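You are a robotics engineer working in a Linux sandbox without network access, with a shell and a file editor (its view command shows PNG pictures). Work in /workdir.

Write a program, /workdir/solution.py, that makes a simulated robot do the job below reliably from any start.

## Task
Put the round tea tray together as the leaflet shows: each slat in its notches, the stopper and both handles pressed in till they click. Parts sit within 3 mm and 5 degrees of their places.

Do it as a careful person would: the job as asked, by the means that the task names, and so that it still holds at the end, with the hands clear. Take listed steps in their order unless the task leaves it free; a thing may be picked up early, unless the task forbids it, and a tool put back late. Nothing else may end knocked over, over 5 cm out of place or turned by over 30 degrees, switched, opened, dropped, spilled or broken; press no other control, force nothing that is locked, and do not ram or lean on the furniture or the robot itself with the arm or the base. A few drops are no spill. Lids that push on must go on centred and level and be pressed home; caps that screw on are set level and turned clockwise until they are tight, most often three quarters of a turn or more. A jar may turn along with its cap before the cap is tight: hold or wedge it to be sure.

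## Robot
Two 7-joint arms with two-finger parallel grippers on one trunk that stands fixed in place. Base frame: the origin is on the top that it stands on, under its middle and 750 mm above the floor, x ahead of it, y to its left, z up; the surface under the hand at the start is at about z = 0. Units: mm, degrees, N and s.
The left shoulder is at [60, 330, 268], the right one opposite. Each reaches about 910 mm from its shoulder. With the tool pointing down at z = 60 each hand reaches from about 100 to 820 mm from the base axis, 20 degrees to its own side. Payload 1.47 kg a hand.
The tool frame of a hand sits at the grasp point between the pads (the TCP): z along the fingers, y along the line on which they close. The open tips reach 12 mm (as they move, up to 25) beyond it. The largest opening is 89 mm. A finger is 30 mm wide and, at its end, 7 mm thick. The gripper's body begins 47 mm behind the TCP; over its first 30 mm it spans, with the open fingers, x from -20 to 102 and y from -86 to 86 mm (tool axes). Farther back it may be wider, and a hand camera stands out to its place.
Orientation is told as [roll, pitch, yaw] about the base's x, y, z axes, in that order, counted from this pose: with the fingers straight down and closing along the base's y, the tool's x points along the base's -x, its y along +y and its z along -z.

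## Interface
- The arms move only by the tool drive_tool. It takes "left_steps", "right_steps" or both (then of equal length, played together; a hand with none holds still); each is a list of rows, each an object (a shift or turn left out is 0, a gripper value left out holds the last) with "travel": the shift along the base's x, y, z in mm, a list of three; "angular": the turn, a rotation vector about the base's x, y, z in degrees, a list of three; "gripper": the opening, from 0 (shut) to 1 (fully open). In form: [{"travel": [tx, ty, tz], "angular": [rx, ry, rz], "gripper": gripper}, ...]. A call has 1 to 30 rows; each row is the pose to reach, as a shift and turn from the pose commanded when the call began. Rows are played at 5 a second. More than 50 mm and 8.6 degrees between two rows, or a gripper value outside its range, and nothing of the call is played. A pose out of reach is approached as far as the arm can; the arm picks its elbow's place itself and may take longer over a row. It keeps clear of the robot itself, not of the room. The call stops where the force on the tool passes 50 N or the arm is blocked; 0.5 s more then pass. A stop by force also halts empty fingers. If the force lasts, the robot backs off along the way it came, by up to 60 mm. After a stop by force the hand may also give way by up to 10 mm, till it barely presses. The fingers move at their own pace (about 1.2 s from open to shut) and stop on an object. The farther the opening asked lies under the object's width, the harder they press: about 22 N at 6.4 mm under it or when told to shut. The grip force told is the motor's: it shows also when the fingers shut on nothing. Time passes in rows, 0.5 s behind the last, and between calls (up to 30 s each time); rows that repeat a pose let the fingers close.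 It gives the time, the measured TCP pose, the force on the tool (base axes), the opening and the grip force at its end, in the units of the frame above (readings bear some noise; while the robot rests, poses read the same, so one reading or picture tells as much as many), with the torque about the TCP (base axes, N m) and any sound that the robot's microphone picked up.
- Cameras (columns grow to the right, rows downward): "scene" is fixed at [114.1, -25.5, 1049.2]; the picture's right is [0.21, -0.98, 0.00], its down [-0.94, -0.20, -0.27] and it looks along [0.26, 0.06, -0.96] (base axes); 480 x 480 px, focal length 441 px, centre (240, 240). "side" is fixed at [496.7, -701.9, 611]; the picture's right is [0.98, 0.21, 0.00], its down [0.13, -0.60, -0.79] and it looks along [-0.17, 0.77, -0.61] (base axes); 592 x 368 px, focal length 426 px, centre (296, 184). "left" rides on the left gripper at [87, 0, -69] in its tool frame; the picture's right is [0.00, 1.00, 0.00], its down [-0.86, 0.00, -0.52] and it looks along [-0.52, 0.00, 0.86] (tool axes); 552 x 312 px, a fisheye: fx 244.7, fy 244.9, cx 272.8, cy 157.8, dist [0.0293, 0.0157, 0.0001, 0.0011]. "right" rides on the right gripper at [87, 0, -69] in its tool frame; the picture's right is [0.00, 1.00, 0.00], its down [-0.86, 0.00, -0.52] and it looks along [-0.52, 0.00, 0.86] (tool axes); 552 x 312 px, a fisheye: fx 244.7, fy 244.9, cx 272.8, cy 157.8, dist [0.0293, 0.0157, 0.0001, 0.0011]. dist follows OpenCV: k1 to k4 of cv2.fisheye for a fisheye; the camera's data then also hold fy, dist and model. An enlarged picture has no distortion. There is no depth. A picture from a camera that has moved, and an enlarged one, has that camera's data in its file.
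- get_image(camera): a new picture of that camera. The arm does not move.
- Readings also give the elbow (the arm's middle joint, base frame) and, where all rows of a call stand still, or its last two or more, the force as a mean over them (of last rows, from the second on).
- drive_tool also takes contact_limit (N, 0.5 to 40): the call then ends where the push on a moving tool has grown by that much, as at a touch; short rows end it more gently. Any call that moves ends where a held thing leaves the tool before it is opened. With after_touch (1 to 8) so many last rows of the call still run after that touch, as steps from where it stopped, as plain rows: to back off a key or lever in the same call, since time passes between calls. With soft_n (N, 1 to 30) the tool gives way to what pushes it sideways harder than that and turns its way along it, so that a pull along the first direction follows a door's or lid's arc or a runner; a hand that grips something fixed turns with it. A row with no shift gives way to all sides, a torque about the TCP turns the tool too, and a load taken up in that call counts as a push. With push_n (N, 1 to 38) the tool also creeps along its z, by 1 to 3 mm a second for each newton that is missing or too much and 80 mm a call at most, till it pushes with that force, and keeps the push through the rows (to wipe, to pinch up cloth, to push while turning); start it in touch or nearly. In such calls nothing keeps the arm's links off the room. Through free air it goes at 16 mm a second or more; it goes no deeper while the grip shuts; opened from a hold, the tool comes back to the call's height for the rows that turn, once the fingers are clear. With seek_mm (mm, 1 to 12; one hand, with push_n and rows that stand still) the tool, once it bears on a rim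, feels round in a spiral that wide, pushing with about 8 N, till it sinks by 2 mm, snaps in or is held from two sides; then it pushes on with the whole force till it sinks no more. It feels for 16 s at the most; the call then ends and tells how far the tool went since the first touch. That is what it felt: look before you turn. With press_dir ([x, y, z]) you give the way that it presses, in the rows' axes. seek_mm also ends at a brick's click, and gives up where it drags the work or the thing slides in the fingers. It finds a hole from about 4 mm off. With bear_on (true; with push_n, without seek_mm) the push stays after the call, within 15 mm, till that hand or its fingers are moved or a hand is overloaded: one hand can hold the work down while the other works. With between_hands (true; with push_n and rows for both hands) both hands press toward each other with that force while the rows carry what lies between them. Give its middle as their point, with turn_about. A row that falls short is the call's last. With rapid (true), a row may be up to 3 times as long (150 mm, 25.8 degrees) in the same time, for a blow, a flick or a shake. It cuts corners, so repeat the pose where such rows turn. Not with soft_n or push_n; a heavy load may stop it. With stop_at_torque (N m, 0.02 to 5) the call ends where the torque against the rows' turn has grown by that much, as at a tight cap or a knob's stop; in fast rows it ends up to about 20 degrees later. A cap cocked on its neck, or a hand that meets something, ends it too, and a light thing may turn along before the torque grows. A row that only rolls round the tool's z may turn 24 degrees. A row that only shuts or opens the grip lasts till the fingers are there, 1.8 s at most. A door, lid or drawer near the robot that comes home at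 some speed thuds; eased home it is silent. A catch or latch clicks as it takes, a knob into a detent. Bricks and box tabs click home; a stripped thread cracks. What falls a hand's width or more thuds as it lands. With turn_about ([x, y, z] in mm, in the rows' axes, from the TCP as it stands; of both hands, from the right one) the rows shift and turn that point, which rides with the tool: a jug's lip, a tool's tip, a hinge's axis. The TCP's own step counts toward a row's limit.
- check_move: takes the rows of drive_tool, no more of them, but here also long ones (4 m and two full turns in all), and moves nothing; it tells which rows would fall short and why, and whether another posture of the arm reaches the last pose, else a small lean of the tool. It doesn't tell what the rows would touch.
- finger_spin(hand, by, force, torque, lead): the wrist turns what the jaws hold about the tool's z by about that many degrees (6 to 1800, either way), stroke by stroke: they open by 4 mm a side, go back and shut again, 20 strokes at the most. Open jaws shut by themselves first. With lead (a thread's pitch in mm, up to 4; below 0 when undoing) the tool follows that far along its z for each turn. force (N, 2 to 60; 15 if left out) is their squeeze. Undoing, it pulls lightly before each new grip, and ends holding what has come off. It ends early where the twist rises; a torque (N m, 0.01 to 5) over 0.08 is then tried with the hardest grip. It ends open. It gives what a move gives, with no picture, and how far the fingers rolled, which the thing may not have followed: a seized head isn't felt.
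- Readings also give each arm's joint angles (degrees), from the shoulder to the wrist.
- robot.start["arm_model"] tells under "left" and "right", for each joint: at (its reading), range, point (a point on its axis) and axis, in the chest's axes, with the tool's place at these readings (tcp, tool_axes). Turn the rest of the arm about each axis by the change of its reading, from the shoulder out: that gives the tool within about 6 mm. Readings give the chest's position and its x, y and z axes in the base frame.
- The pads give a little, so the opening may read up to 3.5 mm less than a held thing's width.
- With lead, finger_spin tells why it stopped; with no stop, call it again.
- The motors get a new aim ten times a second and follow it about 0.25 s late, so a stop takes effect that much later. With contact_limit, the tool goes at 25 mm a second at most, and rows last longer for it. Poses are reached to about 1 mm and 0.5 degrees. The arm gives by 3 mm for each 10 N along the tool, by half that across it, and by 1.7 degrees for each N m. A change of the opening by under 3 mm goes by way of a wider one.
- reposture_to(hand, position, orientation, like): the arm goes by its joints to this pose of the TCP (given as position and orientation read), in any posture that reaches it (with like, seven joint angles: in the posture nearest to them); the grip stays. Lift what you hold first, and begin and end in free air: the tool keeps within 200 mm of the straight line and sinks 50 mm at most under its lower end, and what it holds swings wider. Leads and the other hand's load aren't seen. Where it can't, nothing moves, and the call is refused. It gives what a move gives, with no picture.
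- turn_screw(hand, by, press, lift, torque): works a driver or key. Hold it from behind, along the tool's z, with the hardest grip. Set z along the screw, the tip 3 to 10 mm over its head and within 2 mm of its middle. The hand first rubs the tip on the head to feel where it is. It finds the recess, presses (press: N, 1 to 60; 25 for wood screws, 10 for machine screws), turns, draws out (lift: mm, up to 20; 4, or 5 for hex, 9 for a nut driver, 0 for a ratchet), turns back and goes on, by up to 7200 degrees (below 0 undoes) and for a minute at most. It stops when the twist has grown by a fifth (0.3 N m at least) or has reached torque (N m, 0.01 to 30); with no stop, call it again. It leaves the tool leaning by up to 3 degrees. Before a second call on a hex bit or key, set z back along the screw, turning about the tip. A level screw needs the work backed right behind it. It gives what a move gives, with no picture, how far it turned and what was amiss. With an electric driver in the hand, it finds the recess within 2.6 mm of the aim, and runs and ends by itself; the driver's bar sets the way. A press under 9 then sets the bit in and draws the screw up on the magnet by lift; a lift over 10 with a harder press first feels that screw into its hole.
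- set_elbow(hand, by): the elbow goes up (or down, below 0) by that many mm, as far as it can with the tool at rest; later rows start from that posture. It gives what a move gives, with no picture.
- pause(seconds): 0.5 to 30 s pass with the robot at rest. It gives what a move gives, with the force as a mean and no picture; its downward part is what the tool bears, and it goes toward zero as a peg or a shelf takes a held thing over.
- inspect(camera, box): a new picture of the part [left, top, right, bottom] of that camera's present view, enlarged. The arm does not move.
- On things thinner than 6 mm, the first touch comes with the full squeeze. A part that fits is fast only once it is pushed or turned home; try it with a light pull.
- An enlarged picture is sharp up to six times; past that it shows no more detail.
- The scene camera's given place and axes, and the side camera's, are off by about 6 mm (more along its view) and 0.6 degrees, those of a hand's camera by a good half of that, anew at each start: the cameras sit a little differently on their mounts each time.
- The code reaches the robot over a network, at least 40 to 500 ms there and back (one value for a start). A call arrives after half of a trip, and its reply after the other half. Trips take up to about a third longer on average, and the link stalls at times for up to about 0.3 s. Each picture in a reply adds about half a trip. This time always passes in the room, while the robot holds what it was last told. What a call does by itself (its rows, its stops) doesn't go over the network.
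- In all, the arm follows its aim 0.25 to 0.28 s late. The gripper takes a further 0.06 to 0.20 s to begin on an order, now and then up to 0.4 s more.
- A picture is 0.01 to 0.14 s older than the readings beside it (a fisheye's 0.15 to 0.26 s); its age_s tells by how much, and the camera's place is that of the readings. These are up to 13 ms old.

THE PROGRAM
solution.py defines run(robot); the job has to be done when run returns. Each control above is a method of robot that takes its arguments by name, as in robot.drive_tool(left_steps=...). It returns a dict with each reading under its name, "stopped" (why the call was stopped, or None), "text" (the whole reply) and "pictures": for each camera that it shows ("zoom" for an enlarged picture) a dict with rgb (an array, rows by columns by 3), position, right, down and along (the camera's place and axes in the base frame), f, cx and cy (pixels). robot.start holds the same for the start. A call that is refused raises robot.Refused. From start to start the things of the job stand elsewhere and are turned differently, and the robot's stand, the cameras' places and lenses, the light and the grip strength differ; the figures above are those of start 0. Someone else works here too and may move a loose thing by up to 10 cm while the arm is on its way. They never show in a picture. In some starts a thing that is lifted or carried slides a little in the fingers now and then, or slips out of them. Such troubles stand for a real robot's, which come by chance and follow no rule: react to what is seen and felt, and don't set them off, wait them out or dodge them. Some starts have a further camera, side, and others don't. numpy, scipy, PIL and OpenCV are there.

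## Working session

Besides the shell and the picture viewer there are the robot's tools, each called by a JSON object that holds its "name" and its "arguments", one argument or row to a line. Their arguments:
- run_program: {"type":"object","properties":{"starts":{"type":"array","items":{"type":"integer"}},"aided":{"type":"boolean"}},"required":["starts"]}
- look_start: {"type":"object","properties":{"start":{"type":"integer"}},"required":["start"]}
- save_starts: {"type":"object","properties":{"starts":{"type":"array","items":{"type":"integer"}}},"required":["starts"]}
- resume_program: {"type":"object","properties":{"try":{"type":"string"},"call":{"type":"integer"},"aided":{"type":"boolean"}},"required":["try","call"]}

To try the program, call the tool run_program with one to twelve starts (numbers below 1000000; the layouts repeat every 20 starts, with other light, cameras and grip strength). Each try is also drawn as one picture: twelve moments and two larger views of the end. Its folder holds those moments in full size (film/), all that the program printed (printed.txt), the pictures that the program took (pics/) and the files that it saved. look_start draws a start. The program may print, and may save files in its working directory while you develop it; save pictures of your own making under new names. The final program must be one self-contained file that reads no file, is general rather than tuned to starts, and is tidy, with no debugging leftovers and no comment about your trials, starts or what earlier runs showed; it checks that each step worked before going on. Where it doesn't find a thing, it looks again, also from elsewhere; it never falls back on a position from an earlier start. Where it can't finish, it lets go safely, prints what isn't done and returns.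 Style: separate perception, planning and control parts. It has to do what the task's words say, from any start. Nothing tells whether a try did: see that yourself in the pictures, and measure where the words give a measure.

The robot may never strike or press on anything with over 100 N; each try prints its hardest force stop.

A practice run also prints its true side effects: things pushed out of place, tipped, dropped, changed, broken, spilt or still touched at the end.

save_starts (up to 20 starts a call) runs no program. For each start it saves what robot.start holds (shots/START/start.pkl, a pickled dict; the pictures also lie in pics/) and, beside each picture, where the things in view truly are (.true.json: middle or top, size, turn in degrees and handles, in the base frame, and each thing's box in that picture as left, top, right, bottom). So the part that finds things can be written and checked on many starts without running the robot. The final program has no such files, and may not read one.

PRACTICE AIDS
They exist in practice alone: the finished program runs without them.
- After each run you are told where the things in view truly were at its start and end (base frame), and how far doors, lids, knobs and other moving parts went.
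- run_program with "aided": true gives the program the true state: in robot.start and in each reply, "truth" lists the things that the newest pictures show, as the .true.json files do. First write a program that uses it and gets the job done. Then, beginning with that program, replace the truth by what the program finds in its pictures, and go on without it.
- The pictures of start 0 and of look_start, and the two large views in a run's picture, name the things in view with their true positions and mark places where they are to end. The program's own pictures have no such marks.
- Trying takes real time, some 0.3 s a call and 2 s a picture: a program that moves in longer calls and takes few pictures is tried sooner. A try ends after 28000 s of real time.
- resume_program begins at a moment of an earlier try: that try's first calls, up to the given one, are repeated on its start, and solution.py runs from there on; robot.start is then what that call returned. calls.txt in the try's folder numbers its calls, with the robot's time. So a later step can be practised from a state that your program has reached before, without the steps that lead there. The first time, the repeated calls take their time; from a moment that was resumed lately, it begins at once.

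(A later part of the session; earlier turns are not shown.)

```bash
cd /workdir && cat src/30_perception.py
```

```text
# ======================================================================
# Perception: pictures, tall things, the tub and the parts
# ======================================================================

class View:
    """An enlarged picture of a hand camera, with the grippers that may cover things in it."""

    def __init__(self, picture, T, hand, shields):
        self.mounted, self.hand, self.shields = T, hand, shields
        self.f, self.centre = picture["f"], np.array([picture["cx"], picture["cy"]]) - 0.5
        self.log = np.log(cv2.GaussianBlur(picture["rgb"].astype(np.float32), (0, 0), 0.7) + 6)
        self.size = np.array(self.log.shape[1::-1])

    @property
    def T(self):
        return nudged(self.mounted, self.hand.camera_error)

    def project(self, points, T=None):
        """Pixels of the points, and the mm that a pixel spans there."""
        seen = apply(inv(self.T if T is None else T), points)
        scale = np.maximum(seen[..., 2], 1) / self.f
        return self.centre + seen[..., :2] / scale[..., None], scale

    def rays(self, pixels):
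        return np.concatenate([(pixels - self.centre) / self.f, np.ones_like(pixels[..., :1])], -1) @ self.T[:3, :3].T

    def sample(self, pixels, image=None):
        pixels = pixels.astype(np.float32)
        return cv2.remap(self.log if image is None else image, pixels[..., 0], pixels[..., 1], cv2.INTER_LINEAR,
                         borderMode=cv2.BORDER_REPLICATE)

    def open_mask(self):
        """The pixels that no gripper covers."""
        mask = np.ones(self.size[::-1], np.uint8)
        for shield in self.shields:
            for corners in shield.corners():
                cut = np.linspace(corners[:, None], corners[None], 9).reshape(-1, 3)
                pixels, scale = self.project(cut)
                pixels = pixels[scale * self.f > 20]
                if len(pixels) > 2:
                    cv2.fillConvexPoly(mask, cv2.convexHull(pixels.astype(np.int32)), 0)
        mask[[0, -1]] = mask[:, [0, -1]] = 0
        return cv2.erode(mask, np.ones((15, 15), np.uint8))

    def shows(self, points, pixels):
        shown = ((pixels > 4) & (pixels < self.size - 5)).all(1)
        for shield in self.shields:
            shown &= ~shield.hides(points, self.T[:3, 3], 0.3)
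        return shown


class Plan:
    """A level grid over the table, on which pictures are laid."""

    def __init__(self, views, height, cell=2.0):
        feet = np.array([view.T[:2, 3] for view in views])
        self.corner, self.cell = np.maximum(feet.min(0) - 380, (60, -700)), cell
        counts = (np.minimum(feet.max(0) + 300, (720, 700)) - self.corner) / cell
        self.points = self.place(np.moveaxis(np.indices(counts.astype(int)), 0, -1), height)
        self.layers = []
        for view in views:
            pixels = view.project(self.points)[0]
            self.layers.append((view.sample(pixels), view.sample(pixels, view.open_mask()) > 0))

    def place(self, cells, height):
        cells = np.asarray(cells, float)
        return np.concatenate([self.corner + self.cell * cells, np.full_like(cells[..., :1], height)], -1)

    def cells(self, points):
        return (points[..., :2] - self.corner) / self.cell

    def fuse(self, measure):
        """Mean of a measure over the pictures, where the better lit ones count more."""
        total, weight = 0.0, 1e-6
        for log, seen in self.layers:
            if seen.any():
                light = log @ LIGHT
                share = seen * np.exp(2 * cv2.blur(light - np.median(light[seen]), (9, 9)))
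                total, weight = total + share * measure(log, seen), weight + share
        return (total / weight).astype(np.float32)


def tall_points(views, floor=48.0):
    """Points on things taller than the parts, by a plane sweep through nearby pictures."""
    def texture(view):
        small = cv2.resize(view.log, None, fx=0.5, fy=0.5, interpolation=cv2.INTER_AREA)
        detail = small - cv2.GaussianBlur(small, (0, 0), 2.5)
        return np.dstack([detail @ LIGHT, view.open_mask()[::2, ::2]])

    main, eye = views[0], views[0].T[:3, 3]
    (own, seen), others = np.moveaxis(texture(main), 2, 0), [(view, texture(view)) for view in views[1:]]
    rays = main.rays(2 * np.moveaxis(np.indices(own.shape)[::-1], 0, -1) + 0.5)
    heights = eye[2] - 1 / np.linspace(1 / (eye[2] + 150), 1 / (eye[2] - 310), 90)
    frame = np.array([(0, 0), (0, 99), (99, 99), (99, 0)])
    energy, costs = cv2.blur(own * own, (7, 7)), []
    for height in heights:
        corners = rays[frame[:, 1], frame[:, 0]]
        corners = eye + corners * (height - eye[2]) / corners[:, 2:]
        worst = 0
        for view, image in others:
            warp = cv2.getPerspectiveTransform(np.float32(view.project(corners)[0] - 0.5) / 2, np.float32(frame))
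            theirs, covered = np.moveaxis(cv2.warpPerspective(image, warp, own.shape[::-1]), 2, 0)
            cost = cv2.blur((own - theirs) ** 2, (7, 7)) / (energy + cv2.blur(theirs * theirs, (7, 7)) + 1e-4)
            worst = np.maximum(worst, np.where(covered > 0.99, cost, -1 if height < floor and height > -10 else 1))
        costs.append(worst)
    costs = np.array(costs, np.float32)
    best, least = costs.argmin(0), costs.min(0)
    rival = np.where(np.abs(np.arange(len(heights))[:, None, None] - best) > 3, costs, 1).min(0)
    low = costs[heights < floor - 12].min(0)
    sure = (seen > 0) & (energy > 3e-4) & (least < 0.2) & (least < 0.7 * rival) & (least < 0.5 * low)
    sure &= (heights[best] > floor) & (best < len(heights) - 1)
    points = eye + rays[sure] * ((heights[best[sure]] - eye[2]) / rays[sure][:, 2])[:, None]
    return points[cKDTree(points).query_ball_point(points, 12, return_length=True) >= 25] if sure.any() else points


def solid_points(points, least=120):
    """The points without the small specks among them."""
    if not len(points):
        return points
    cells = ((points[:, :2] - points[:, :2].min(0)) // 8).astype(int)
    filled = np.zeros(cells.max(0) + 1, bool)
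    filled[tuple(cells.T)] = True
    labels = ndimage.label(filled, np.ones((3, 3)))[0][tuple(cells.T)]
    return points[np.bincount(labels)[labels] >= least]


@dataclass(eq=False)
class Fit:
    T: np.ndarray
    shape: Shape = None
    support: float = 0.0        # share of the model's edges that the pictures bear out
    length: float = 0.0         # mm of edge seen in a picture, on average
    mount: np.ndarray = None
    measured: bool = False      # from close by

    @property
    def cloud(self):
        return apply(self.T, self.shape.skin)

    def box(self, margin=0.0):
        size = self.shape.size / 2 + margin
        return Boxes(np.column_stack([-size, size]), self.T)


OUTLINE_MOVES = np.float32(list(itertools.product(*[np.linspace(-0.85, 0.85, 13)] * 2, *[np.linspace(-0.4, 0.4, 5)] * 2)))


def common_move(steps, pixels, normals):
    """Index along each normal under the shift, swell and turn of the whole outline that meets most edges."""
    count = steps.shape[1] // 2
    spokes = pixels - pixels.mean(0)
    spokes /= np.linalg.norm(spokes, axis=1).max()
    effects = np.column_stack([normals, (spokes * normals).sum(1), (spokes[:, ::-1] * (1, -1) * normals).sum(1)])
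    some = slice(None, None, len(steps) // 110 + 1)
    table = np.pad(np.minimum(steps[some], 0.2), ((0, 0), (2 * count,) * 2)).astype(np.float32)
    index = np.float32(count * effects[some]) @ OUTLINE_MOVES.T
    index += np.float32(3 * count + 0.5 + table.shape[1] * np.arange(len(table)))[:, None]
    gain = table.take(index.astype(np.int32)).mean(0) * (1 - 0.08 * (OUTLINE_MOVES ** 2).sum(1))
    return count * (1 + effects @ OUTLINE_MOVES[gain.argmax()])


def find_steps(view, pixels, normals, weights, reach, together):
    """Offset in pixels and strength of the best edge along each normal.

    With LIGHT any step in brightness counts, else a fall of the tint outward."""
    stride = max(reach / 10, 0.7)
    count, width = int(np.ceil(reach / stride)), 2 if weights is LIGHT else 3
    offsets = stride * np.arange(-count - width - 1, count + width + 2)
    lines = pixels[:, None] + offsets[:, None] * normals[:, None]
    aside = 1.5 * normals[:, None, ::-1] * (1, -1)
    profile = sum(view.sample(lines + k * aside) for k in (-1, 0, 1)) @ weights / 3
    if weights is not LIGHT:
        behind = np.median(profile[:, -count // 2 - width:], axis=1, keepdims=True)
        profile = 0.3 * np.tanh(np.maximum(profile - behind, -0.05) / 0.3)
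    steps = ndimage.correlate1d(profile, np.r_[np.ones(width), 0, -np.ones(width)] / width)[:, width:-width]
    steps = np.abs(steps) if weights is LIGHT else steps
    inner, index = steps[:, 1:-1], np.arange(2 * count + 1)
    if together:
        near = np.exp(-((index - common_move(inner, pixels, normals)[:, None]) / 2) ** 2)
    else:
        near = 1 - 0.4 * (index / count - 1) ** 2
    peaks = (inner >= steps[:, :-2]) & (inner >= steps[:, 2:])
    best, rows = (inner * peaks * near).argmax(1), np.arange(len(steps))
    before, peak, after = (steps[rows, best + k] for k in range(3))
    between = np.clip((before - after) / np.minimum(2 * (before - 2 * peak + after), -1e-6), -0.5, 0.5)
    return stride * (best - count + between), np.maximum(peak, 0) * peaks[rows, best]


def fit_edges(edges, T, views, weights, reaches, freedom, axes=None, calibrate=False):
    """Moves a model from pose T until its edges lie on those in the pictures.

    edges(T, view, camera) gives the edge points, their pixels, outward normals and spacing.
    reaches are the search distances of the rounds, and freedom is how far the model may shift
    and turn along axes. With calibrate, the error of the camera's mount is fitted as well."""
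    axes = np.eye(3) if axes is None else axes
    mount = (4, 4, 4, 0.5, 0.5, 0.5)
    spread = np.r_[freedom, 0.3, np.full(3 * len(views), 0.3), mount if calibrate else []]
    state, fit = np.zeros(len(spread)), Fit(T)
    contrast = 0.08 if weights is LIGHT else 0.12
    for reach in reaches:
        blocks = []
        for index, view in enumerate(views):
            jitter = slice(7 + 3 * index, 10 + 3 * index)
            camera = shifted(nudged(view.T, state[-6:]) if calibrate else view.T, state[jitter])
            points, pixels, normals, spacing = edges(T, view, camera)
            if len(points) < 8:
                continue
            scale = view.project(points, camera)[1]
            offsets, strength = find_steps(view, pixels, normals, weights, max(reach / scale.mean(), 2.5), reach > 6)
            slope = -((pixels - view.centre) * normals).sum(1) / view.f
            across = np.column_stack([normals, slope]) @ camera[:3, :3].T
            J = np.zeros((len(points), len(state)))
            J[:, :6] = np.hstack([across @ axes, np.radians(np.cross(points - T[:3, 3], across)) @ axes])
            J[:, 6], J[:, jitter] = scale * (weights is not LIGHT), -across
            if calibrate:
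                lever = np.radians(np.cross(points - camera[:3, 3], across))
                J[:, -6:] = -np.hstack([across @ camera[:3, :3], lever @ camera[:3, :3]])
            blocks.append((J, offsets * scale - J[:, 6] * state[6], np.minimum(strength / contrast, 1),
                           np.maximum(0.8 * scale, 0.3), np.broadcast_to(spacing, len(points))))
        if not blocks:
            return Fit(T)
        J, miss, trust, blur, spacing = map(np.concatenate, zip(*blocks))
        step = np.zeros(len(state))
        for loose in (0.8, 0.4, 0.2, 0.12):
            width = np.maximum(loose * reach, blur)
            weight = trust ** 2 * spacing / spacing.mean() / (1 + ((miss - J @ step) / width) ** 2) ** 2 / (3 * blur ** 2)
            step = np.linalg.solve((J.T * weight) @ J + np.diag(spread ** -2), J.T @ (weight * miss) - state / spread ** 2)
        state += step
        T = pose(T[:3, 3] + axes @ step[:3], rot(axes @ step[3:6]) @ T[:3, :3])
        borne = trust * np.exp(-0.5 * ((miss - J @ step) / blur) ** 2)
        fit = Fit(T, None, np.average(borne, weights=spacing), spacing.sum() / len(views), mount=state[-6:])
    return fit


@lru_cache(maxsize=1)
def tub_lines():
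    """The tub's sharp edges as points with their directions."""
    ear = TUB_HEIGHT - 0.35
    circles = [(88.1, TUB_HEIGHT - 0.15, 70, (0, 0)), (86.1, TUB_FLOOR, 70, (0, 0)), (5.0, TUB_FLOOR - 1.5, 16, (0, 0))]
    circles += [(3.4, ear, 14, (a * HOLE_X, b * HOLE_Y)) for a in (1, -1) for b in (1, -1)]
    lines = [(ring(*circle), np.cross(Z, ring(1, 0, circle[2]))) for circle in circles]
    sides = ((-30, 115.1), (30, 115.1), 24), ((31.9, 96), (31.9, 113), 12), ((-31.9, 96), (-31.9, 113), 12)
    for s, (a, b, count) in itertools.product((1, -1), sides):
        a, b = np.r_[s * np.array(a), ear], np.r_[s * np.array(b), ear]
        lines.append((np.linspace(a, b, count), np.tile(unit(b - a), (count, 1))))
    return tuple(map(np.vstack, zip(*lines)))


def tub_edges(T, view, camera, covers=()):
    points, along = tub_lines()
    eye = apply(inv(T), camera[:3, 3])
    at_rim = points + (eye - points) * ((TUB_HEIGHT - points[:, 2]) / (eye[2] - points[:, 2]))[:, None]
    sunk = points[:, 2] <= TUB_FLOOR
    rim = ~sunk & (np.hypot(points[:, 0], points[:, 1]) < 90)
    shown = ~(sunk & (np.hypot(at_rim[:, 0], at_rim[:, 1]) > 85.5))
    shown &= ~(rim & (((eye - points) * unit(points * (1, 1, 0))).sum(1) > -17))
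    points, along = apply(T, points), along @ T[:3, :3].T
    pixels = view.project(points, camera)[0]
    shown &= view.shows(points, pixels)
    for cover in covers:
        shown &= ~cover.hides(points, camera[:3, 3], 1.5)
    normals = unit(view.project(points + 0.1 * along, camera)[0] - pixels)[:, ::-1] * (1, -1)
    return points[shown], pixels[shown], normals[shown], 3.0


def measure_tub(T, views, covers=(), rough=False, calibrate=False):
    reaches = ((14, 10, 7, 4, 3) if rough else ()) + (2.5, 2, 1.5, 1, 1)
    return fit_edges(partial(tub_edges, covers=covers), T, views, LIGHT, reaches, (20, 20, 0.2, 0.03, 0.03, 10),
                     calibrate=calibrate)


def spot_tub(views):
    """The tub's rough pose, from its green colour, or None."""
    def green(log, seen):
        lit = seen & (log @ LIGHT > np.median((log @ LIGHT)[seen]) - 0.3)
        red, yellow = (v - np.median(v[lit]) for v in (log @ tint(red=1), log @ tint(yellow=1)))
        return (red < -0.06) & (yellow > -0.13)

    plan = Plan(views, TUB_HEIGHT - 4)
    mask = plan.fuse(green)
    x, y = np.indices((121, 121)) * plan.cell - 60 * plan.cell
    radius = np.hypot(x, y)
    disc, around = radius < TUB_RADIUS, (radius > TUB_RADIUS) & (radius < 118)
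    match = cv2.filter2D(mask, -1, np.float32(disc / disc.sum() - around / around.sum()), borderType=cv2.BORDER_CONSTANT)
    if match.max() < 0.3:
        return None
    centre = plan.place(np.unravel_index(match.argmax(), match.shape), 0)
    ear = np.array([(x, s * y, 0) for x in range(-30, 31, 4) for y in (100, 104, 108, 112) for s in (1, -1)])
    options = [pose(centre, rot(angle * Z)) for angle in range(-90, 90)]
    return max(options, key=lambda T: ndimage.map_coordinates(mask, plan.cells(apply(T, ear)).T, order=1).sum())


def silhouette(T, view, camera, shape, covers=()):
    """Points along the outline of a part, as a camera sees it."""
    corners = apply(T, shape.corners)
    flat, scale = view.project(corners, camera)
    flat = np.clip(flat, -3000, 3000).astype(np.float32)
    firsts = np.cumsum([0] + [len(piece) for piece in shape.pieces])
    hulls = [a + cv2.convexHull(flat[a:b], returnPoints=False)[:, 0] for a, b in zip(firsts, firsts[1:])]
    a, b = np.concatenate(hulls), np.concatenate([np.roll(hull, -1) for hull in hulls])
    lengths = np.linalg.norm(flat[b] - flat[a], axis=1) * (scale[a] + scale[b]) / 2
    ends = np.cumsum(lengths)
    spacing = max(2 * scale.mean(), shape.size.max() / 120, 0.6)
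    along = np.arange(spacing / 2, ends[-1], spacing)
    edge = np.searchsorted(ends, along)
    a, b = a[edge], b[edge]
    points = corners[b] + ((ends[edge] - along) / lengths[edge])[:, None] * (corners[a] - corners[b])
    pixels = view.project(points, camera)[0]
    normals = unit(flat[b] - flat[a])[:, ::-1] * (1, -1)
    shown = view.shows(points, pixels)
    if len(hulls) > 1:
        body = np.zeros(view.size[::-1], np.uint8)
        for hull in hulls:
            cv2.fillConvexPoly(body, np.rint(flat[hull] * 8).astype(np.int32), 255, shift=3)
        shown &= view.sample((pixels + 2.2 * normals)[None], body)[0] < 100
    for cover in covers:
        shown[shown] = ~cover.hides(points[shown], camera[:3, 3], 0.3)
    at_end = np.abs((points[shown] - T[:3, 3]) @ T[:3, 0]) > max(shape.size[0] / 2 - 9, 30)
    return points[shown], pixels[shown], normals[shown], spacing * (1 + 4 * at_end)


def fit_part(shape, T, views, reaches, rise=20.0, freedom=None, axes=None, covers=()):
    """Fits a part's outline. Unless a freedom is given, it may slide over the table, move up or down
    by about rise, and turn as far as its form lets that be seen."""
    if freedom is None:
        freedom = (20, 20, rise, *{"slat": (1.5, 10, 15), "bearer": (8, 8, 10)}.get(shape.kind, (20, 20, 20)))
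        axes = rot(heading(T[:, 0]) * Z)
    fit = fit_edges(partial(silhouette, shape=shape, covers=covers), T, views, shape.tint, reaches, freedom, axes)
    fit.shape = shape
    return fit


def colour_agrees(fit, views):
    """Whether a fitted part has the colour of its kind: red, dark wood, or yellowish."""
    points, shades = apply(fit.T, fit.shape.outline), []
    for view in views:
        pixels = view.project(points)[0]
        pixels = pixels[view.shows(points, pixels)]
        if len(pixels) > 5:
            colour = np.median(view.sample(pixels[None])[0], 0) - np.median(view.log[::8, ::8], (0, 1)) / 2
            shades += [colour @ tint(1, -0.6)] * len(pixels)
    low, high = fit.shape.shade
    return bool(shades) and low < np.median(shades) < high


def best_views(views, point, count):
    """The pictures that show a point best, from different sides."""
    chosen = []
    around = point + np.vstack([ring(50, 0, 6), ring(12, 0, 6)])
    shown = {view: view.shows(around, view.project(around)[0]).mean() for view in views}
    for view in sorted(views, key=lambda view: np.linalg.norm(view.T[:3, 3] - point) / (shown[view] + 1e-3)):
        if shown[view] > 0.4 and all(np.linalg.norm(view.T[:3, 3] - other.T[:3, 3]) > 45 for other in chosen):
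            chosen.append(view)
    return chosen[:count]


def best_fit(shape, guesses, views, reaches, keep=3, **options):
    """The best fit from several guesses, of which the poor ones are dropped early."""
    early = sorted((fit_part(shape, T, views, reaches[:2], **options) for T in guesses), key=lambda fit: -fit.support)
    return max((fit_part(shape, fit.T, views, reaches[2:], **options) for fit in early[:keep]), key=lambda fit: fit.support)


def measure_part(rough, views, covers):
    """A loose part's pose from close pictures, trying each way in which it may lie, or None."""
    shapes = [BEARER, SLATS[1]] if rough.shape in (BEARER, SLATS[1]) else [rough.shape]
    fits = []
    for shape in shapes:
        guesses = [rough.T] + shape.lying_at(rough.T[:3, 3], heading(rough.T[:, 0]))
        fits.append(best_fit(shape, guesses, views, (9, 5, 3, 2, 2, 2), keep=5, rise=8, covers=covers))
    fit = max(fits, key=lambda fit: fit.support)
    fit.measured = True
    return fit if fit.support > 0.45 and colour_agrees(fit, views) else None


def measure_held(shape, guess, tool, width, views):
    """The pose of a part that may have slid between the pads of a tool, mainly in their own plane."""
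    rock, centre = 6 if width > 40 else 1.2, pose(tip_reach(width) * Z)
    slides = [pose((x, 0, z), rot(turn * Y)) for x, z, turn in
              ((0, 0, 0), (9, 0, 0), (-9, 0, 0), (0, 6, 0), (0, 0, 12), (0, 0, -12))]
    guesses = [tool @ centre @ slide @ inv(tool @ centre) @ guess for slide in slides]
    return best_fit(shape, guesses, views, (7, 5, 3, 2, 1.5, 1, 1), freedom=(6, 0.4, 4, rock, 8, rock), axes=tool[:3, :3])


def check_held(shape, guess, tool, view):
    """The pose of a part in a tool from the tool's own camera, which cannot tell its depth or its pitch."""
    return fit_part(shape, guess, [view], (4, 3, 2, 1.5, 1), freedom=(3, 0.4, 0.02, 0.1, 0.02, 1), axes=tool[:3, :3])


def measure_fitted(shape, T, views, covers):
    """The pose of a part at or near its place T."""
    guesses = [T, shifted(T, 5 * Z)]
    return best_fit(shape, guesses, views, (4, 3, 2, 1.5, 1.5), rise=8, covers=covers)


def likely_poses(shape, plan, mark):
    """Yields guesses at a part's pose for each peak of the match between its top view and a map of its tint."""
    size = int(shape.size.max() / 2 / plan.cell) + 7
    poses = [spin(turn * Z) for turn in range(0, 180, 4)] if shape.long else shape.lying_at((0, 0, 0), 0)
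    around = np.moveaxis(np.indices((2 * size + 1,) * 2), 0, -1) * plan.cell - size * plan.cell
    matches = []
    for T in poses:
        body = np.ones(around.shape[:2], np.uint8)
        body[tuple(np.rint(apply(T, shape.skin[::3])[:, :2] / plan.cell).astype(int).T + size)] = 0
        off = cv2.distanceTransform(body, cv2.DIST_L2, 3) * plan.cell
        body, halo = off < 1, (off > 5) & (off < 11)
        kernel = np.float32(body / body.sum() - 0.6 * halo / halo.sum())
        matches.append(cv2.filter2D(mark, -1, kernel, borderType=cv2.BORDER_CONSTANT))
    matches = np.array(matches)
    match = matches.max(0)
    while match.max() > 0.1:
        peak = np.unravel_index(match.argmax(), match.shape)
        position, order = plan.place(peak, 16), np.argsort(-matches[:, peak[0], peak[1]])
        best = shifted(poses[order[0]], position)
        yield shape.lying_at(position, heading(best[:, 0])) if shape.long else [shifted(poses[k], position) for k in order[:5]]
        local = np.abs(apply(inv(best), plan.points)[..., :2])
        match[(local < (shape.size[0] / 2, 12)).all(2) if shape.long else np.linalg.norm(plan.points - position, axis=2) < 20] = 0


def overlap(fit, other):
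    """Share of one part that lies where the other does, seen from above."""
    distances = cKDTree(apply(other.T, other.shape.outline)[:, :2]).query(apply(fit.T, fit.shape.outline)[:, :2])[0]
    return np.mean(distances < 4)


def share_out(fits, wanted):
    """Picks among rival fits, at most one to a place, those that best make up the wanted shapes."""
    places = []
    for fit in sorted(fits, key=lambda fit: -fit.support):
        place = next((place for place in places if max(overlap(fit, place[0]), overlap(place[0], fit)) > 0.4), None)
        place.append(fit) if place else places.append([fit])
    table = [[next((fit for fit in place if fit.shape is shape), None) for shape in wanted] for place in places]
    worth = np.reshape([fit.support if fit else 0 for row in table for fit in row], (len(places), len(wanted)))
    return [table[row][column] for row, column in zip(*linear_sum_assignment(-worth)) if table[row][column]]


def spot_parts(views, wanted, sought):
    """Rough fits of the wanted parts; sought tells for points whether a part may lie there."""
    plan = Plan(views, 17, cell=2.5)
    disc = cv2.getStructuringElement(cv2.MORPH_ELLIPSE, (17, 17))

    def narrow(shape, log, seen):
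        value = cv2.GaussianBlur(log @ shape.tint, (0, 0), 0.6)
        ground = cv2.dilate(cv2.erode(np.where(seen, value, 9), disc), disc)
        return np.tanh(np.maximum(value - ground - 0.04, 0) / (0.6 if shape is STOPPER else 0.2))

    free, found = sought(plan.points), []
    for group in ([BEARER, *SLATS[:3]], [SLATS[3]], [STOPPER], [HANDLE]):
        fits = []
        for shape in filter(wanted.count, group):
            mark = plan.fuse(partial(narrow, shape)) * free
            for count, guesses in enumerate(itertools.islice(likely_poses(shape, plan, mark), 14)):
                near, sure = best_views(views, guesses[0][:3, 3], 3), [fit for fit in fits if fit.support > 0.6]
                if count > 1 and len(group) == 1 and len(share_out(sure, [shape] * 2)) >= wanted.count(shape):
                    break
                if colour_agrees(Fit(guesses[0], shape), near) or not shape.long:
                    fit = best_fit(shape, guesses, near, (12, 7, 4, 3, 2.5), keep=2, rise=2.5)
                    if fit.support > 0.4 and -4 < fit.T[2, 3] < 45 and colour_agrees(fit, near):
                        fits.append(fit)
        for fit in share_out([fit for fit in fits if all(overlap(fit, other) < 0.4 for other in found)],
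                             [shape for shape in wanted if shape in group]):
            found.append(fit)
            free &= cKDTree(fit.cloud[:, :2]).query(plan.points[..., :2], distance_upper_bound=9)[0] > 9
    return found
```

```bash
cd /workdir && cat src/40_planning.py src/45_bench.py
```

```text
# ======================================================================
# Planning: kinematics, clearance, routes and the choice of grips
# ======================================================================

class Setback(Exception):
    """A step did not work out; the job looks again and tries anew."""


class Blocked(Setback):
    """No way was found to a posture, and the arm is still in free air."""


class Misheld(Setback):
    """A part cannot be used as it sits in the fingers."""


class Dropped(Setback):
    """A part has left the fingers, at about the given place."""

    def __init__(self, part):
        super().__init__("it slipped out of the fingers")
        self.part = part


class Terrain:
    """Height map of what the arms keep off, within a fence on either side."""

    CORNER = np.array([-250, -800])

    def __init__(self, fence, heights=None):
        self.fence = fence
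        self.heights = np.zeros((1150, 1600), np.float32) if heights is None else heights

    def _cells(self, points):
        cells = np.rint(points[..., :2] - self.CORNER).astype(int)
        return np.clip(cells, 0, np.array(self.heights.shape) - 1)

    def plus(self, clouds, margin):
        """This terrain with point clouds added, each grown sideways by margin."""
        heights = self.heights.copy()
        disc = cv2.getStructuringElement(cv2.MORPH_ELLIPSE, (2 * margin + 1,) * 2)
        for points in filter(len, clouds):
            cells = self._cells(points)
            low, high = np.maximum(cells.min(0) - margin, 0), cells.max(0) + margin + 1
            window = heights[low[0]:high[0], low[1]:high[1]]
            patch = np.zeros_like(window)
            np.maximum.at(patch, tuple((cells - low).T), points[:, 2])
            np.maximum(window, cv2.dilate(patch, disc), out=window)
        return Terrain(self.fence, heights)

    def at_least(self, height, beyond=-250):
        """This terrain, raised to a height everywhere or from some x on."""
        heights = self.heights.copy()
        rows = heights[int(beyond - self.CORNER[0]):]
        np.maximum(rows, height, out=rows)
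        return Terrain(self.fence, heights)

    def filled(self, width):
        """This terrain without its hollows that are narrower than width."""
        return Terrain(self.fence, cv2.morphologyEx(self.heights, cv2.MORPH_CLOSE, np.ones((width, width), np.uint8)))

    def clearance(self, points):
        cells = self._cells(points)
        above = points[..., 2] - self.heights[cells[..., 0], cells[..., 1]]
        return np.minimum(above, np.minimum(points[..., 1] - self.fence[0], self.fence[1] - points[..., 1]))


def column(centre, radius, height):
    """Points over the top of an upright cylinder."""
    return np.vstack([ring(r, height, int(3 * r) + 1, centre) for r in np.arange(radius, 0, -2.0)])


class Arm:
    """Kinematics and outer form of one arm; q holds any number of postures."""

    LIMITS = np.array([(-158, 158), (-105, 105), (-158, 158), (15, 171), (-158, 158), (18, 160), (-156, 156)])
    HAND_BALLS = ((0, 0, -210, 45), (0, 0, -150, 55), (0, 0, -90, 58), (88, 0, -82, 28), (0, 0, -20, 35))

    def __init__(self, side, start):
        model = start["arm_model"][side]
        chest = pose(start["chest position"], np.array(start["chest axes"]).T)
        self.at = np.array(model["at"])
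        self.points = apply(chest, model["point"])
        self.axes = unit(np.array(model["axis"]) @ chest[:3, :3].T)
        x, _, z = model["tool_axes"]
        self.tool_at = chest @ pose(model["tcp"], frame_from(x=x, z=z))
        self.shoulder = self.points[0]
        self.twists = np.zeros((7, 4, 4))
        for twist, axis, point in zip(self.twists, self.axes, self.points):
            twist[:3, :3] = np.cross(np.eye(3), axis)
            twist[:3, 3] = -np.cross(axis, point)
        self._shape_links()

    def _shape_links(self):
        shoulder, _, upper, elbow, wrist, _, flange = self.points
        forearm = wrist - 250 * self.axes[4] * np.sign((wrist - elbow) @ self.axes[4])
        tubes = ((1, shoulder, upper, 62), (2, elbow - 30 * self.axes[3], elbow + 30 * self.axes[3], 58),
                 (3, elbow, forearm, 58), (4, forearm, wrist, 52), (5, wrist, flange, 52))
        balls = [(0, *(shoulder - z * Z), 66) for z in range(0, 260, 50)]
        for link, a, b, radius in tubes:
            balls += [(link, *p, radius) for p in np.linspace(a, b, int(np.linalg.norm(b - a) / 40) + 2)]
        balls += [(6, *apply(self.tool_at, ball[:3]), ball[3]) for ball in self.HAND_BALLS]
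        balls = np.array(balls)
        self.ball_links, self.ball_centres, self.radii = balls[:, 0].astype(int), balls[:, 1:4], balls[:, 4]
        self.link_balls = (self.ball_links < 6) & (np.linalg.norm(self.ball_centres - shoulder, axis=1) > 100) \
            & (self.ball_links > 0)

    def _motions(self, q):
        turn = np.radians(np.atleast_2d(q) - self.at)[..., None, None]
        motions = np.eye(4) + np.sin(turn) * self.twists + (1 - np.cos(turn)) * (self.twists @ self.twists)
        for joint in range(1, 7):
            motions[:, joint] = motions[:, joint - 1] @ motions[:, joint]
        return motions

    def tool(self, q):
        return self._motions(q)[:, 6] @ self.tool_at

    def balls(self, q):
        motions = self._motions(q)[:, self.ball_links]
        return np.einsum("nbij,bj->nbi", motions[..., :3, :3], self.ball_centres) + motions[..., :3, 3]

    def obstacle(self, q, load=None):
        """The arm in posture q as balls: their centres, their radii and which are on the hand or its load."""
        carried = np.empty((0, 3)) if load is None else apply(self.tool(q)[0], load[::len(load) // 12 + 1])
        return (np.vstack([self.balls(q)[0], carried]), np.r_[self.radii, np.full(len(carried), 20)],
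                np.r_[self.ball_links == 6, np.ones(len(carried), bool)])

    def room(self, q, obstacle):
        """The least distance of the links that move from another arm."""
        moving = self.link_balls | (self.ball_links == 6)
        centres, radii, _ = obstacle
        return (np.linalg.norm(self.balls(q)[0, moving, None] - centres, axis=2) - self.radii[moving, None] - radii).min()

    def solve(self, T, q, rounds, hold_elbow=False):
        """Postures that reach T by the least joint motion from q, and which of them are usable."""
        q = np.array(q, float, ndmin=2)
        for _ in range(rounds):
            motions = self._motions(q)
            tool = motions[:, 6] @ self.tool_at
            turn = Rotation.from_matrix(T[:3, :3] @ tool[:, :3, :3].transpose(0, 2, 1)).as_rotvec()
            miss = np.hstack([(T[:3, 3] - tool[:, :3, 3]) / 200, turn])
            if np.abs(miss).max() < 5e-4:
                break
            axes = np.einsum("njab,jb->nja", motions[..., :3, :3], self.axes)
            points = np.einsum("njab,jb->nja", motions[..., :3, :3], self.points) + motions[..., :3, 3]
            J = np.concatenate([np.cross(axes, tool[:, None, :3, 3] - points) / 200, axes], axis=2)
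            J[:, 2] *= not hold_elbow
            step = (J @ np.linalg.solve(J.transpose(0, 2, 1) @ J + 1e-3 * np.eye(6), miss[..., None]))[..., 0]
            q += np.degrees(step / np.maximum(np.abs(step).max(1, keepdims=True) / 0.5, 1))
        q = (q + 180) % 360 - 180
        return q, (np.abs(miss).max(1) < 3e-3) & ((q > self.LIMITS[:, 0]) & (q < self.LIMITS[:, 1])).all(1)

    def follow(self, q, T):
        """The postures on the straight way from q to T, or None."""
        start, path = self.tool(q)[0], [q]
        distance, angle = gap(start, T)
        count = int(max(distance / 12, angle / 5)) + 1
        for share in np.arange(1, count + 1) / count:
            reached, usable = self.solve(blend(start, T, share), path[-1], 8)
            if not usable[0] or np.abs(reached[0] - path[-1]).max() > 20:
                return None
            path.append(reached[0])

    def raised(self, q, height):
        """Posture q with the tool lifted straight to that height, or None if it is there already."""
        T = self.tool(q)[0]
        goal = shifted(T, (height - T[2, 3]) * Z)
        q = self.solve(goal, q, 15)[0][0]
        return q if T[2, 3] < height - 10 and gap(self.tool(q)[0], goal)[0] < 3 else None

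    def postures(self, T):
        """Usable postures for a tool pose, the easiest first."""
        facing = heading(apply(T, (0, 0, -280)) - self.shoulder) * np.sign(self.axes[0, 2])
        seeds = np.array([(facing - 0.6 * swing, -10, swing, 115, twist, 75, 0)
                          for swing in (0, 25, -25, 50, -50) for twist in (0, 75, -75)])
        tools = self.tool(seeds)
        roll = np.degrees(np.arctan2(tools[:, :3, 1] @ T[:3, 0], tools[:, :3, 0] @ T[:3, 0]))
        seeds[:, 6] = roll * np.sign(self.axes[6] @ self.tool_at[:3, 2])
        q, usable = self.solve(T, seeds, 20, hold_elbow=True)
        q = q[usable]
        q = q[np.unique(np.rint(q / 10), axis=0, return_index=True)[1]]
        return q[np.argsort(self.strain(q))]

    def strain(self, q):
        middle, span = self.LIMITS.mean(1), np.ptp(self.LIMITS, axis=1) / 2
        return (q[..., 2] / 50) ** 2 + (q[..., 4] / 120) ** 2 + 2 * (((q - middle) / span) ** 8).sum(-1)


class Space:
    """Where one arm may go: over the terrain, clear of itself and of the other arm, with what it holds."""

    AROUND = np.vstack([ring(1, 0, 10), ring(0.7, -0.7, 6), -Z])

    def __init__(self, arm, terrain, opening, load=None, other=None, hands_meet=False):
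        self.arm, self.terrain, self.other, self.hands_meet = arm, terrain, other, hands_meet
        self.skin = gripper_skin(round(opening))
        if load is not None:
            self.skin = np.vstack([self.skin, load])

    def clearances(self, q):
        """For each posture, the room left at each of many places on the arm."""
        arm = self.arm
        tools, balls = arm.tool(q), arm.balls(q)
        links = balls[:, arm.link_balls, None] + arm.radii[arm.link_balls, None, None] * self.AROUND
        hand = self.skin @ tools[:, :3, :3].transpose(0, 2, 1) + tools[:, None, :3, 3]
        rooms = [self.terrain.clearance(hand), self.terrain.clearance(links.reshape(len(tools), -1, 3)) - 10]
        outer, inner = arm.ball_links >= 5, arm.ball_links <= 1
        rooms.append(self._between(balls[:, outer], arm.radii[outer], balls[:, inner], arm.radii[inner]).min(2))
        if self.other is not None:
            centres, radii, on_hand = self.other
            room = self._between(balls, arm.radii, centres[None], radii) - 10
            if self.hands_meet:
                room[:, np.outer(arm.ball_links == 6, on_hand)] = np.inf
            else:
                rooms.append(self._between(hand[:, ::-1][:, :200:4], np.zeros(50), centres[None], radii).min(2))
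            rooms.append(room.min(2))
        return np.hstack(rooms)

    @staticmethod
    def _between(a, a_radii, b, b_radii):
        return np.linalg.norm(a[:, :, None] - b[:, None], axis=3) - a_radii[:, None] - b_radii

    def hand_room(self, T):
        return self.terrain.clearance(apply(T, self.skin)).min()

    def posture(self, T, margin, near=None, then=()):
        """A clear posture at T from which the tool can go straight on through further poses, or None."""
        if self.hand_room(T) < margin:
            return None
        options = self.arm.postures(T)
        if near is not None and len(options):
            options = options[np.argsort(self.arm.strain(options) + np.abs(options - near).max(1) / 100)]
        for q in options:
            if self.clearances(q).min() >= margin and self.runs(q, then):
                return q
        return None

    def runs(self, q, poses):
        """Whether the arm's links stay clear while the tool goes straight through the poses."""
        for T in poses:
            path = self.arm.follow(q, T)
            if path is None or self.clearances(path)[:, len(self.skin):].min() < 0:
                return False
            q = path[-1]
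        return True

    def route(self, start, goal, margin=20.0):
        """Postures that lead from start to goal by straight joint moves, or None."""
        needed = np.minimum(self.clearances(np.array([start, goal])).min(0) - 3, margin)

        def clear(a, b):
            steps = np.linspace(a, b, int(np.abs(b - a).max() / 2.5) + 2)
            return all((self.clearances(steps[k::4]) >= needed).all() for k in range(min(4, len(steps))))

        for vias in self._detours(start, goal):
            stops = [start, *vias, goal]
            if all(clear(a, b) for a, b in zip(stops, stops[1:])):
                return [q for a, b in zip(stops, stops[1:]) for q in self._hops(a, b)]
        return None

    def _detours(self, start, goal):
        yield []
        for height in (110, 170, 240, 320):
            over = [self.arm.raised(q, height) for q in (start, (start + goal) / 2, goal)]
            for vias in ([over[1]], [over[0]], [over[2]], [over[0], over[2]]):
                if all(q is not None for q in vias):
                    yield vias
        chance = np.random.default_rng(0)
        for spread in np.linspace(10, 50, 80):
            via = np.clip((start + goal) / 2 + spread * chance.normal(size=7), *self.arm.LIMITS.T)
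            yield [via]
            yield [q for q in (self.arm.raised(start, 200), via, self.arm.raised(goal, 200)) if q is not None]

    def _hops(self, a, b):
        """A joint move, halved until the tool keeps near the straight line."""
        places = self.arm.tool(np.linspace(a, b, 9))[:, :3, 3]
        stray = np.linalg.norm(places - np.linspace(places[0], places[-1], 9), axis=1).max()
        if stray < 140 and places[:, 2].min() > places[[0, -1], 2].min() - 30:
            return [b]
        return self._hops(a, (a + b) / 2) + self._hops((a + b) / 2, b)
LOW_THINGS = 56.0       # the parts, the tub and their holders all stay under this height
SPARE_OPENING, LEAST_SPARE = 9.0, 3.7


class Bench:
    """What is known of the table: the tub, the parts and what stands around them."""

    def __init__(self, arms, postures):
        self.arms = arms
        spans = [np.abs(arm.balls(q)[0][:, 1]) + arm.radii for arm, q in zip(arms, postures)]
        self.side = max(np.max(spans), 470)
        self.stands = [column((30, 0), 60, 900)] + [column(arm.shoulder[:2], 82, 25) for arm in arms]
        self.fixed = Terrain((-700, self.side)).at_least(280, 200).at_least(400, 550)
        self.tall, self.margin = np.empty((0, 3)), 0
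        self.tub, self.loose, self.fitted = None, [], {}
        self.vacated, self.mishaps = [], []

    def take_in(self, tall, margin):
        """Replaces the cautious guess at the surroundings by the tall points that were seen."""
        known = [arm.shoulder for arm in self.arms] + [self.tub[:3, 3]]
        self.tall = solid_points(tall[cKDTree(np.array(known)[:, :2]).query(tall[:, :2])[0] > 122])
        self.margin = margin
        self.bound()

    def bound(self):
        """Fences the table in at a wall that was seen, or else not far beyond the parts."""
        spread = np.vstack([fit.cloud for fit in self.loose]).max(0) if self.loose else np.array([520, 560])
        tall = self.tall[self.tall[:, 2] > LOW_THINGS]
        wall = tall[(tall[:, 1] > 460) & (tall[:, 0] < 520), 1]
        side = max(np.median(wall) - 12 if len(wall) else spread[1] + 55, self.side)
        spires = tall[(tall[:, 2] > 175) & (tall[:, 0] < 560) & (tall[:, 1] < 460)] + 15 * Z
        self.fixed = Terrain((-700, side)).plus([tall], self.margin).filled(71).plus([spires], 25).plus(self.stands, 2)
        self.fixed = self.fixed.at_least(400, max(spread[0] + 110, 660))

    def may_hold_parts(self, points):
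        """Whether points lie on the open table, near enough to the tub and off the fitted parts."""
        taken = self.fixed.plus([fit.cloud + 99 * Z for fit in self.fitted_parts()], 3)
        near = np.linalg.norm(points[..., :2] - self.tub[:2, 3], axis=-1) < 560
        return near & (taken.clearance(points * (1, 1, 0) + (LOW_THINGS + 8) * Z) > 0)

    def fitted_parts(self):
        return [Fit(self.tub @ T, place.shape) for place, T in self.fitted.items()]

    def covers(self, without=None):
        """Boxes round the long parts but one, for telling what they hide."""
        parts = [Fit(self.tub @ T, place.shape) for place, T in self.fitted.items() if place is not without]
        return [fit.box() for fit in parts + self.loose if fit is not without and fit.shape.long]

    def terrain(self, without=None):
        """Everything on the table but one part."""
        if self.tub is None:
            return self.fixed
        tray = [apply(self.tub, tub_skin())] + [fit.cloud for fit in self.fitted_parts()]
        return self.fixed.plus(tray, 0).plus([fit.cloud for fit in self.loose if fit is not without], 2)

    def airspace(self):
        return self.terrain().at_least(LOW_THINGS)

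    def goal(self, place):
        """The pose for a part. The bearers have play along their slots, and the slats follow their notches."""
        if place.shape.kind != "slat":
            return self.tub @ place.T
        sides = np.array([BEARER_Y, -BEARER_Y])
        slats = [T[0, 3] - other.T[0, 3] + (sides - T[1, 3]) * T[0, 0] / T[1, 0]
                 for other, T in self.fitted.items() if other.shape.kind == "slat"]
        left, right = np.mean(slats, 0) if slats else [T[0, 3] for other, T in self.fitted.items() if other.shape is BEARER]
        skew = np.clip(np.degrees((right - left) / (2 * BEARER_Y)), -3, 3)
        return self.tub @ shifted(place.T, (left + right) / 2 * X) @ spin(skew * Z)

    def rank(self, fit):
        """Lower for the loose part that is better taken first; one that lies on the tray must go first."""
        on_tray = np.linalg.norm(fit.T[:2, 3] - self.tub[:2, 3]) < TUB_RADIUS + 15
        return self.wariness(fit.T) - fit.support - 10 * on_tray

    def wariness(self, T):
        """A cost for tool poses near which something went wrong."""
        return 3.0 * sum(distance < 12 and angle < 20 for distance, angle in (gap(T, other) for other in self.mishaps))


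def viewpoint(target, distance, yaw, pitch):
    """The tool pose from which the hand camera looks at a target."""
    R = tool_rotation(yaw, pitch)
    return pose(target - R @ (distance * CAMERA_MOUNT[:3, :3] @ unit((0, -0.07, 1)) + CAMERA_MOUNT[:3, 3]), R)


CLOSE_VIEWS = sorted(itertools.product(range(-140, 141, 20), (0, 20, 40, 55, -15, -30), (1, 1.25, 1.5, 1.9)),
                     key=lambda view: (view[0] / 70) ** 2 + ((view[1] - 10) / 35) ** 2 + 6 * view[2])
ROUND_VIEWS = [(-110, 5, 1), (-55, 50, 1), (0, 0, 1), (55, 50, 1), (110, 5, 1), (55, -10, 1), (-55, -10, 1), (0, 35, 1)]


def awkwardness(arm, T):
    """From 0 to 1, how far the wrist has to roll from the middle of its range."""
    return angle_between(T[:3, 0] * (1, 1, 0), (T[:3, 3] - arm.shoulder) * (1, 1, 0)) / 180


def backed(T, distance):
    """A tool pose drawn back along the fingers."""
    return T @ pose(-distance * Z)


def hands_clear(taker, held_width, taken_width, margin=2.4):
    """Whether a second tool, at pose taker in the first one's frame, can come and take over without touching."""
    moments = [(held_width, taken_width + SPARE_OPENING, backed(taker, d)) for d in (0, 15, 40)]
    moments += [(held_width + SPARE_OPENING, taken_width, shifted(taker, d * Z)) for d in (0, 15, 40)]
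    return all(gripper_boxes(first).distance(apply(T, gripper_skin(round(second)))).min() > margin
               for first, second, T in moments)


@dataclass
class Reach:
    """A tool pose, the pose in free air from which the tool goes there straight, and the posture at that."""
    T: np.ndarray
    hover: np.ndarray
    q: np.ndarray
    grip: Grip = None
    opening: float = None


class Planner:
    """Chooses grips, and the poses for picking, passing and fitting a part."""

    def __init__(self, bench):
        self.bench, self.ground, self.air = bench, bench.terrain(), bench.airspace()

    def aims(self, place, held, width):
        """The tool poses that put a part, held at pose held, in its place and leave room for the fingers."""
        close = Space(None, self.ground, width + 2)
        poses = (self.bench.goal(place) @ S @ inv(held) for S in place.shape.symmetries)
        return [T for T in poses if T[2, 2] < -0.68 and close.hand_room(T) > -1.5]

    def fitting(self, arm, place, held, width):
        """How an arm fits a part that it holds, or None."""
        space = Space(arm, self.air, width, apply(held, place.shape.outline))
        for T in sorted(self.aims(place, held, width), key=lambda T: awkwardness(arm, T) + self.bench.wariness(T)):
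            hover = shifted(T, max(LOW_THINGS + 8 - apply(T, space.skin)[:, 2].min(), 20) * Z)
            q = space.posture(hover, 4, then=[T])
            if q is not None:
                return Reach(T, hover, q)
        return None

    def passings(self, giver, taker, place, held, width):
        """Yields the reaches of two arms for passing a part into a grip in which it can be fitted."""
        load = apply(held, place.shape.outline)
        space = Space(giver, self.air, width, load)
        usable = (grip for grip in place.shape.grips if grip.fits and hands_clear(held @ grip.T, width, grip.width)
                  and self.fitting(taker, place, inv(grip.T), grip.width))
        for grip in itertools.islice(usable, 6):
            for T in self._meetings(giver, taker, held, held @ grip.T):
                q = space.posture(T, 15, then=[backed(T, 75)])
                if q is None:
                    continue
                theirs, other = T @ held @ grip.T, giver.obstacle(q, load)
                near = Space(taker, self.air, grip.width + SPARE_OPENING, other=other, hands_meet=True)
                far = Space(taker, self.air, grip.width + SPARE_OPENING, other=other)
                taken = near.posture(backed(theirs, 85), 10, then=[theirs])
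                if taken is not None and near.hand_room(theirs) > 15 and far.clearances(taken).min() > 0:
                    yield Reach(T, T, q), Reach(theirs, backed(theirs, 85), taken, grip, grip.width + SPARE_OPENING)
                    break

    def _meetings(self, giver, taker, held, theirs):
        """Poses for the giving tool in which both tools come from their own sides, the lower ones first."""
        across = unit(Z - theirs[:3, 2])
        down = unit(Z + theirs[:3, 2] + 0.01 * X) if theirs[2, 2] > -0.95 else X
        own = frame_from(x=across, y=down)
        toward = unit(taker.shoulder - giver.shoulder)
        options = []
        for x, z, tip, swing in itertools.product((290, 240), (130, 170, 220), (0, 30, -30, 60, -60, 90, 180), (0, 20, -20)):
            R = rot(swing * Z) @ rot(-tip * Y) @ frame_from(x=toward, y=-Z) @ own.T
            T = pose(np.array([x, self.bench.tub[1, 3] / 2, z]) - R @ held[:3, 3], R)
            options.append((z / 60 + abs(tip) / 40 + abs(swing) / 25 - x / 100 + self.bench.wariness(T), T))
        return [T for _, T in sorted(options, key=lambda option: option[0])[:40]]

    def pickings(self, arm, partner, fit, place):
        """The reaches for picking up a part that can then be fitted, if need be by the partner."""
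        low = fit.cloud[:, 2].min()
        ground = self.bench.terrain(fit).plus([column(fit.T[:2, 3], 60, max(low - 1.5, 0))], 2)
        options = []
        for grip, roll in itertools.product(fit.shape.grips, (0, 10, -10, 18, -18) if fit.shape is not STOPPER else (0,)):
            pads = pose((tip_reach(grip.width) - 2) * Z)
            T = fit.T @ grip.T @ pads @ spin(roll * X) @ inv(pads)
            if T[2, 2] < -0.72:
                slant = (angle_between(T[:3, 2], -Z) / 25) ** 2 + abs(roll) / 2.5
                cost = grip.cost + slant + awkwardness(arm, T) + self.bench.wariness(T)
                taken = Grip(inv(fit.T) @ T, grip.width, grip.cost, grip.fits) if grip.width > 40 else grip
                options += [(cost, T, taken, SPARE_OPENING), (cost + 4, T, taken, LEAST_SPARE + 1)]

        def reaches(direct):
            for _, T, grip, spare in sorted(options, key=lambda option: option[0]):
                opening, held = grip.width + spare, inv(grip.T)
                space, close = Space(arm, self.air, opening), Space(arm, ground, opening)
                hover = backed(T, max((LOW_THINGS + 8 - apply(T, space.skin)[:, 2].min()) / -T[2, 2], 45))
                if direct and not grip.fits or min(close.hand_room(blend(T, hover, k)) for k in (0, 0.2, 0.5)) < -1:
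                    continue
                q = space.posture(hover, 4, then=[T, *self.lifting(T, fit)])
                if q is not None and (self.fitting(arm, place, held, grip.width) if direct
                                      else any(self.passings(arm, partner, place, held, grip.width))):
                    yield Reach(T, hover, q, grip, opening)

        return itertools.chain(reaches(True), reaches(False))

    def lifting(self, T, fit):
        """The tool poses that lift a part, first drawing it out from under the tub's ear if it lies there."""
        cloud, poses = apply(inv(self.bench.tub), fit.cloud), []
        under = cloud[(np.abs(cloud[:, 0]) < 35) & (np.abs(cloud[:, 1]) > 93) & (np.abs(cloud[:, 1]) < 118)]
        if len(under) and under[:, 2].max() < TUB_HEIGHT - 9:
            outward = np.sign(under[0, 1]) * (119 - np.abs(under[:, 1]).min()) * self.bench.tub[:3, 1]
            poses = [shifted(T, 4 * Z), shifted(T, 4 * Z + outward)]
        last = poses[-1] if poses else T
        return poses + [shifted(last, max(LOW_THINGS + 8 - fit.cloud[:, 2].min(), 25) * Z)]

    def pressings(self, arm, fit):
        """Yields the reaches for pressing on a part's top with the shut finger tips."""
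        top = apply(fit.T, (fit.shape.size[2] / 2) * Z)
        poses = [pose(top + tip_reach(0) * Z, tool_rotation(heading(fit.T[:, 0]) + turn)) for turn in (90, -90, 0, 180)]
        for T in sorted(poses, key=lambda T: awkwardness(arm, T) + self.bench.wariness(T)):
            hover = shifted(T, max(LOW_THINGS + 8 - top[2], 20) * Z)
            q = Space(arm, self.air, 0).posture(hover, 4, then=[shifted(T, -8 * Z)])
            if q is not None:
                yield Reach(T, hover, q)

    def restings(self, arm, shape, held, width):
        """Yields the reaches for laying a held part down level, best where a part has lain before."""
        axes = np.vstack([held[:3, :3].T, -held[:3, :3].T])
        level = Rotation.align_vectors([Z], [axes[axes[:, 2].argmax()]])[0].as_matrix()
        load = apply(held, shape.outline)
        close, space = Space(arm, self.ground, width + SPARE_OPENING, load), Space(arm, self.air, width, load)
        spare = [self.bench.tub @ pose((x, y, 0)) for x in (0, -80, 80) for y in (170, -170, 240, -240)]
        for spot, turn in itertools.product(self.bench.vacated[::-1] + spare, (0, 180, 90, -90)):
            R = TOOL_DOWN @ level
            R = rot((heading(spot[:, 0]) + turn - heading(R @ held[:3, 0])) * Z) @ R
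            T = pose(np.r_[spot[:2, 3] - (R @ held[:3, 3])[:2], -(load @ R[2]).min()], R)
            hover = shifted(T, (LOW_THINGS + 8) * Z)
            q = space.posture(hover, 4, then=[T]) if close.hand_room(T) > -3 else None
            if q is not None:
                yield Reach(T, hover, q)
```

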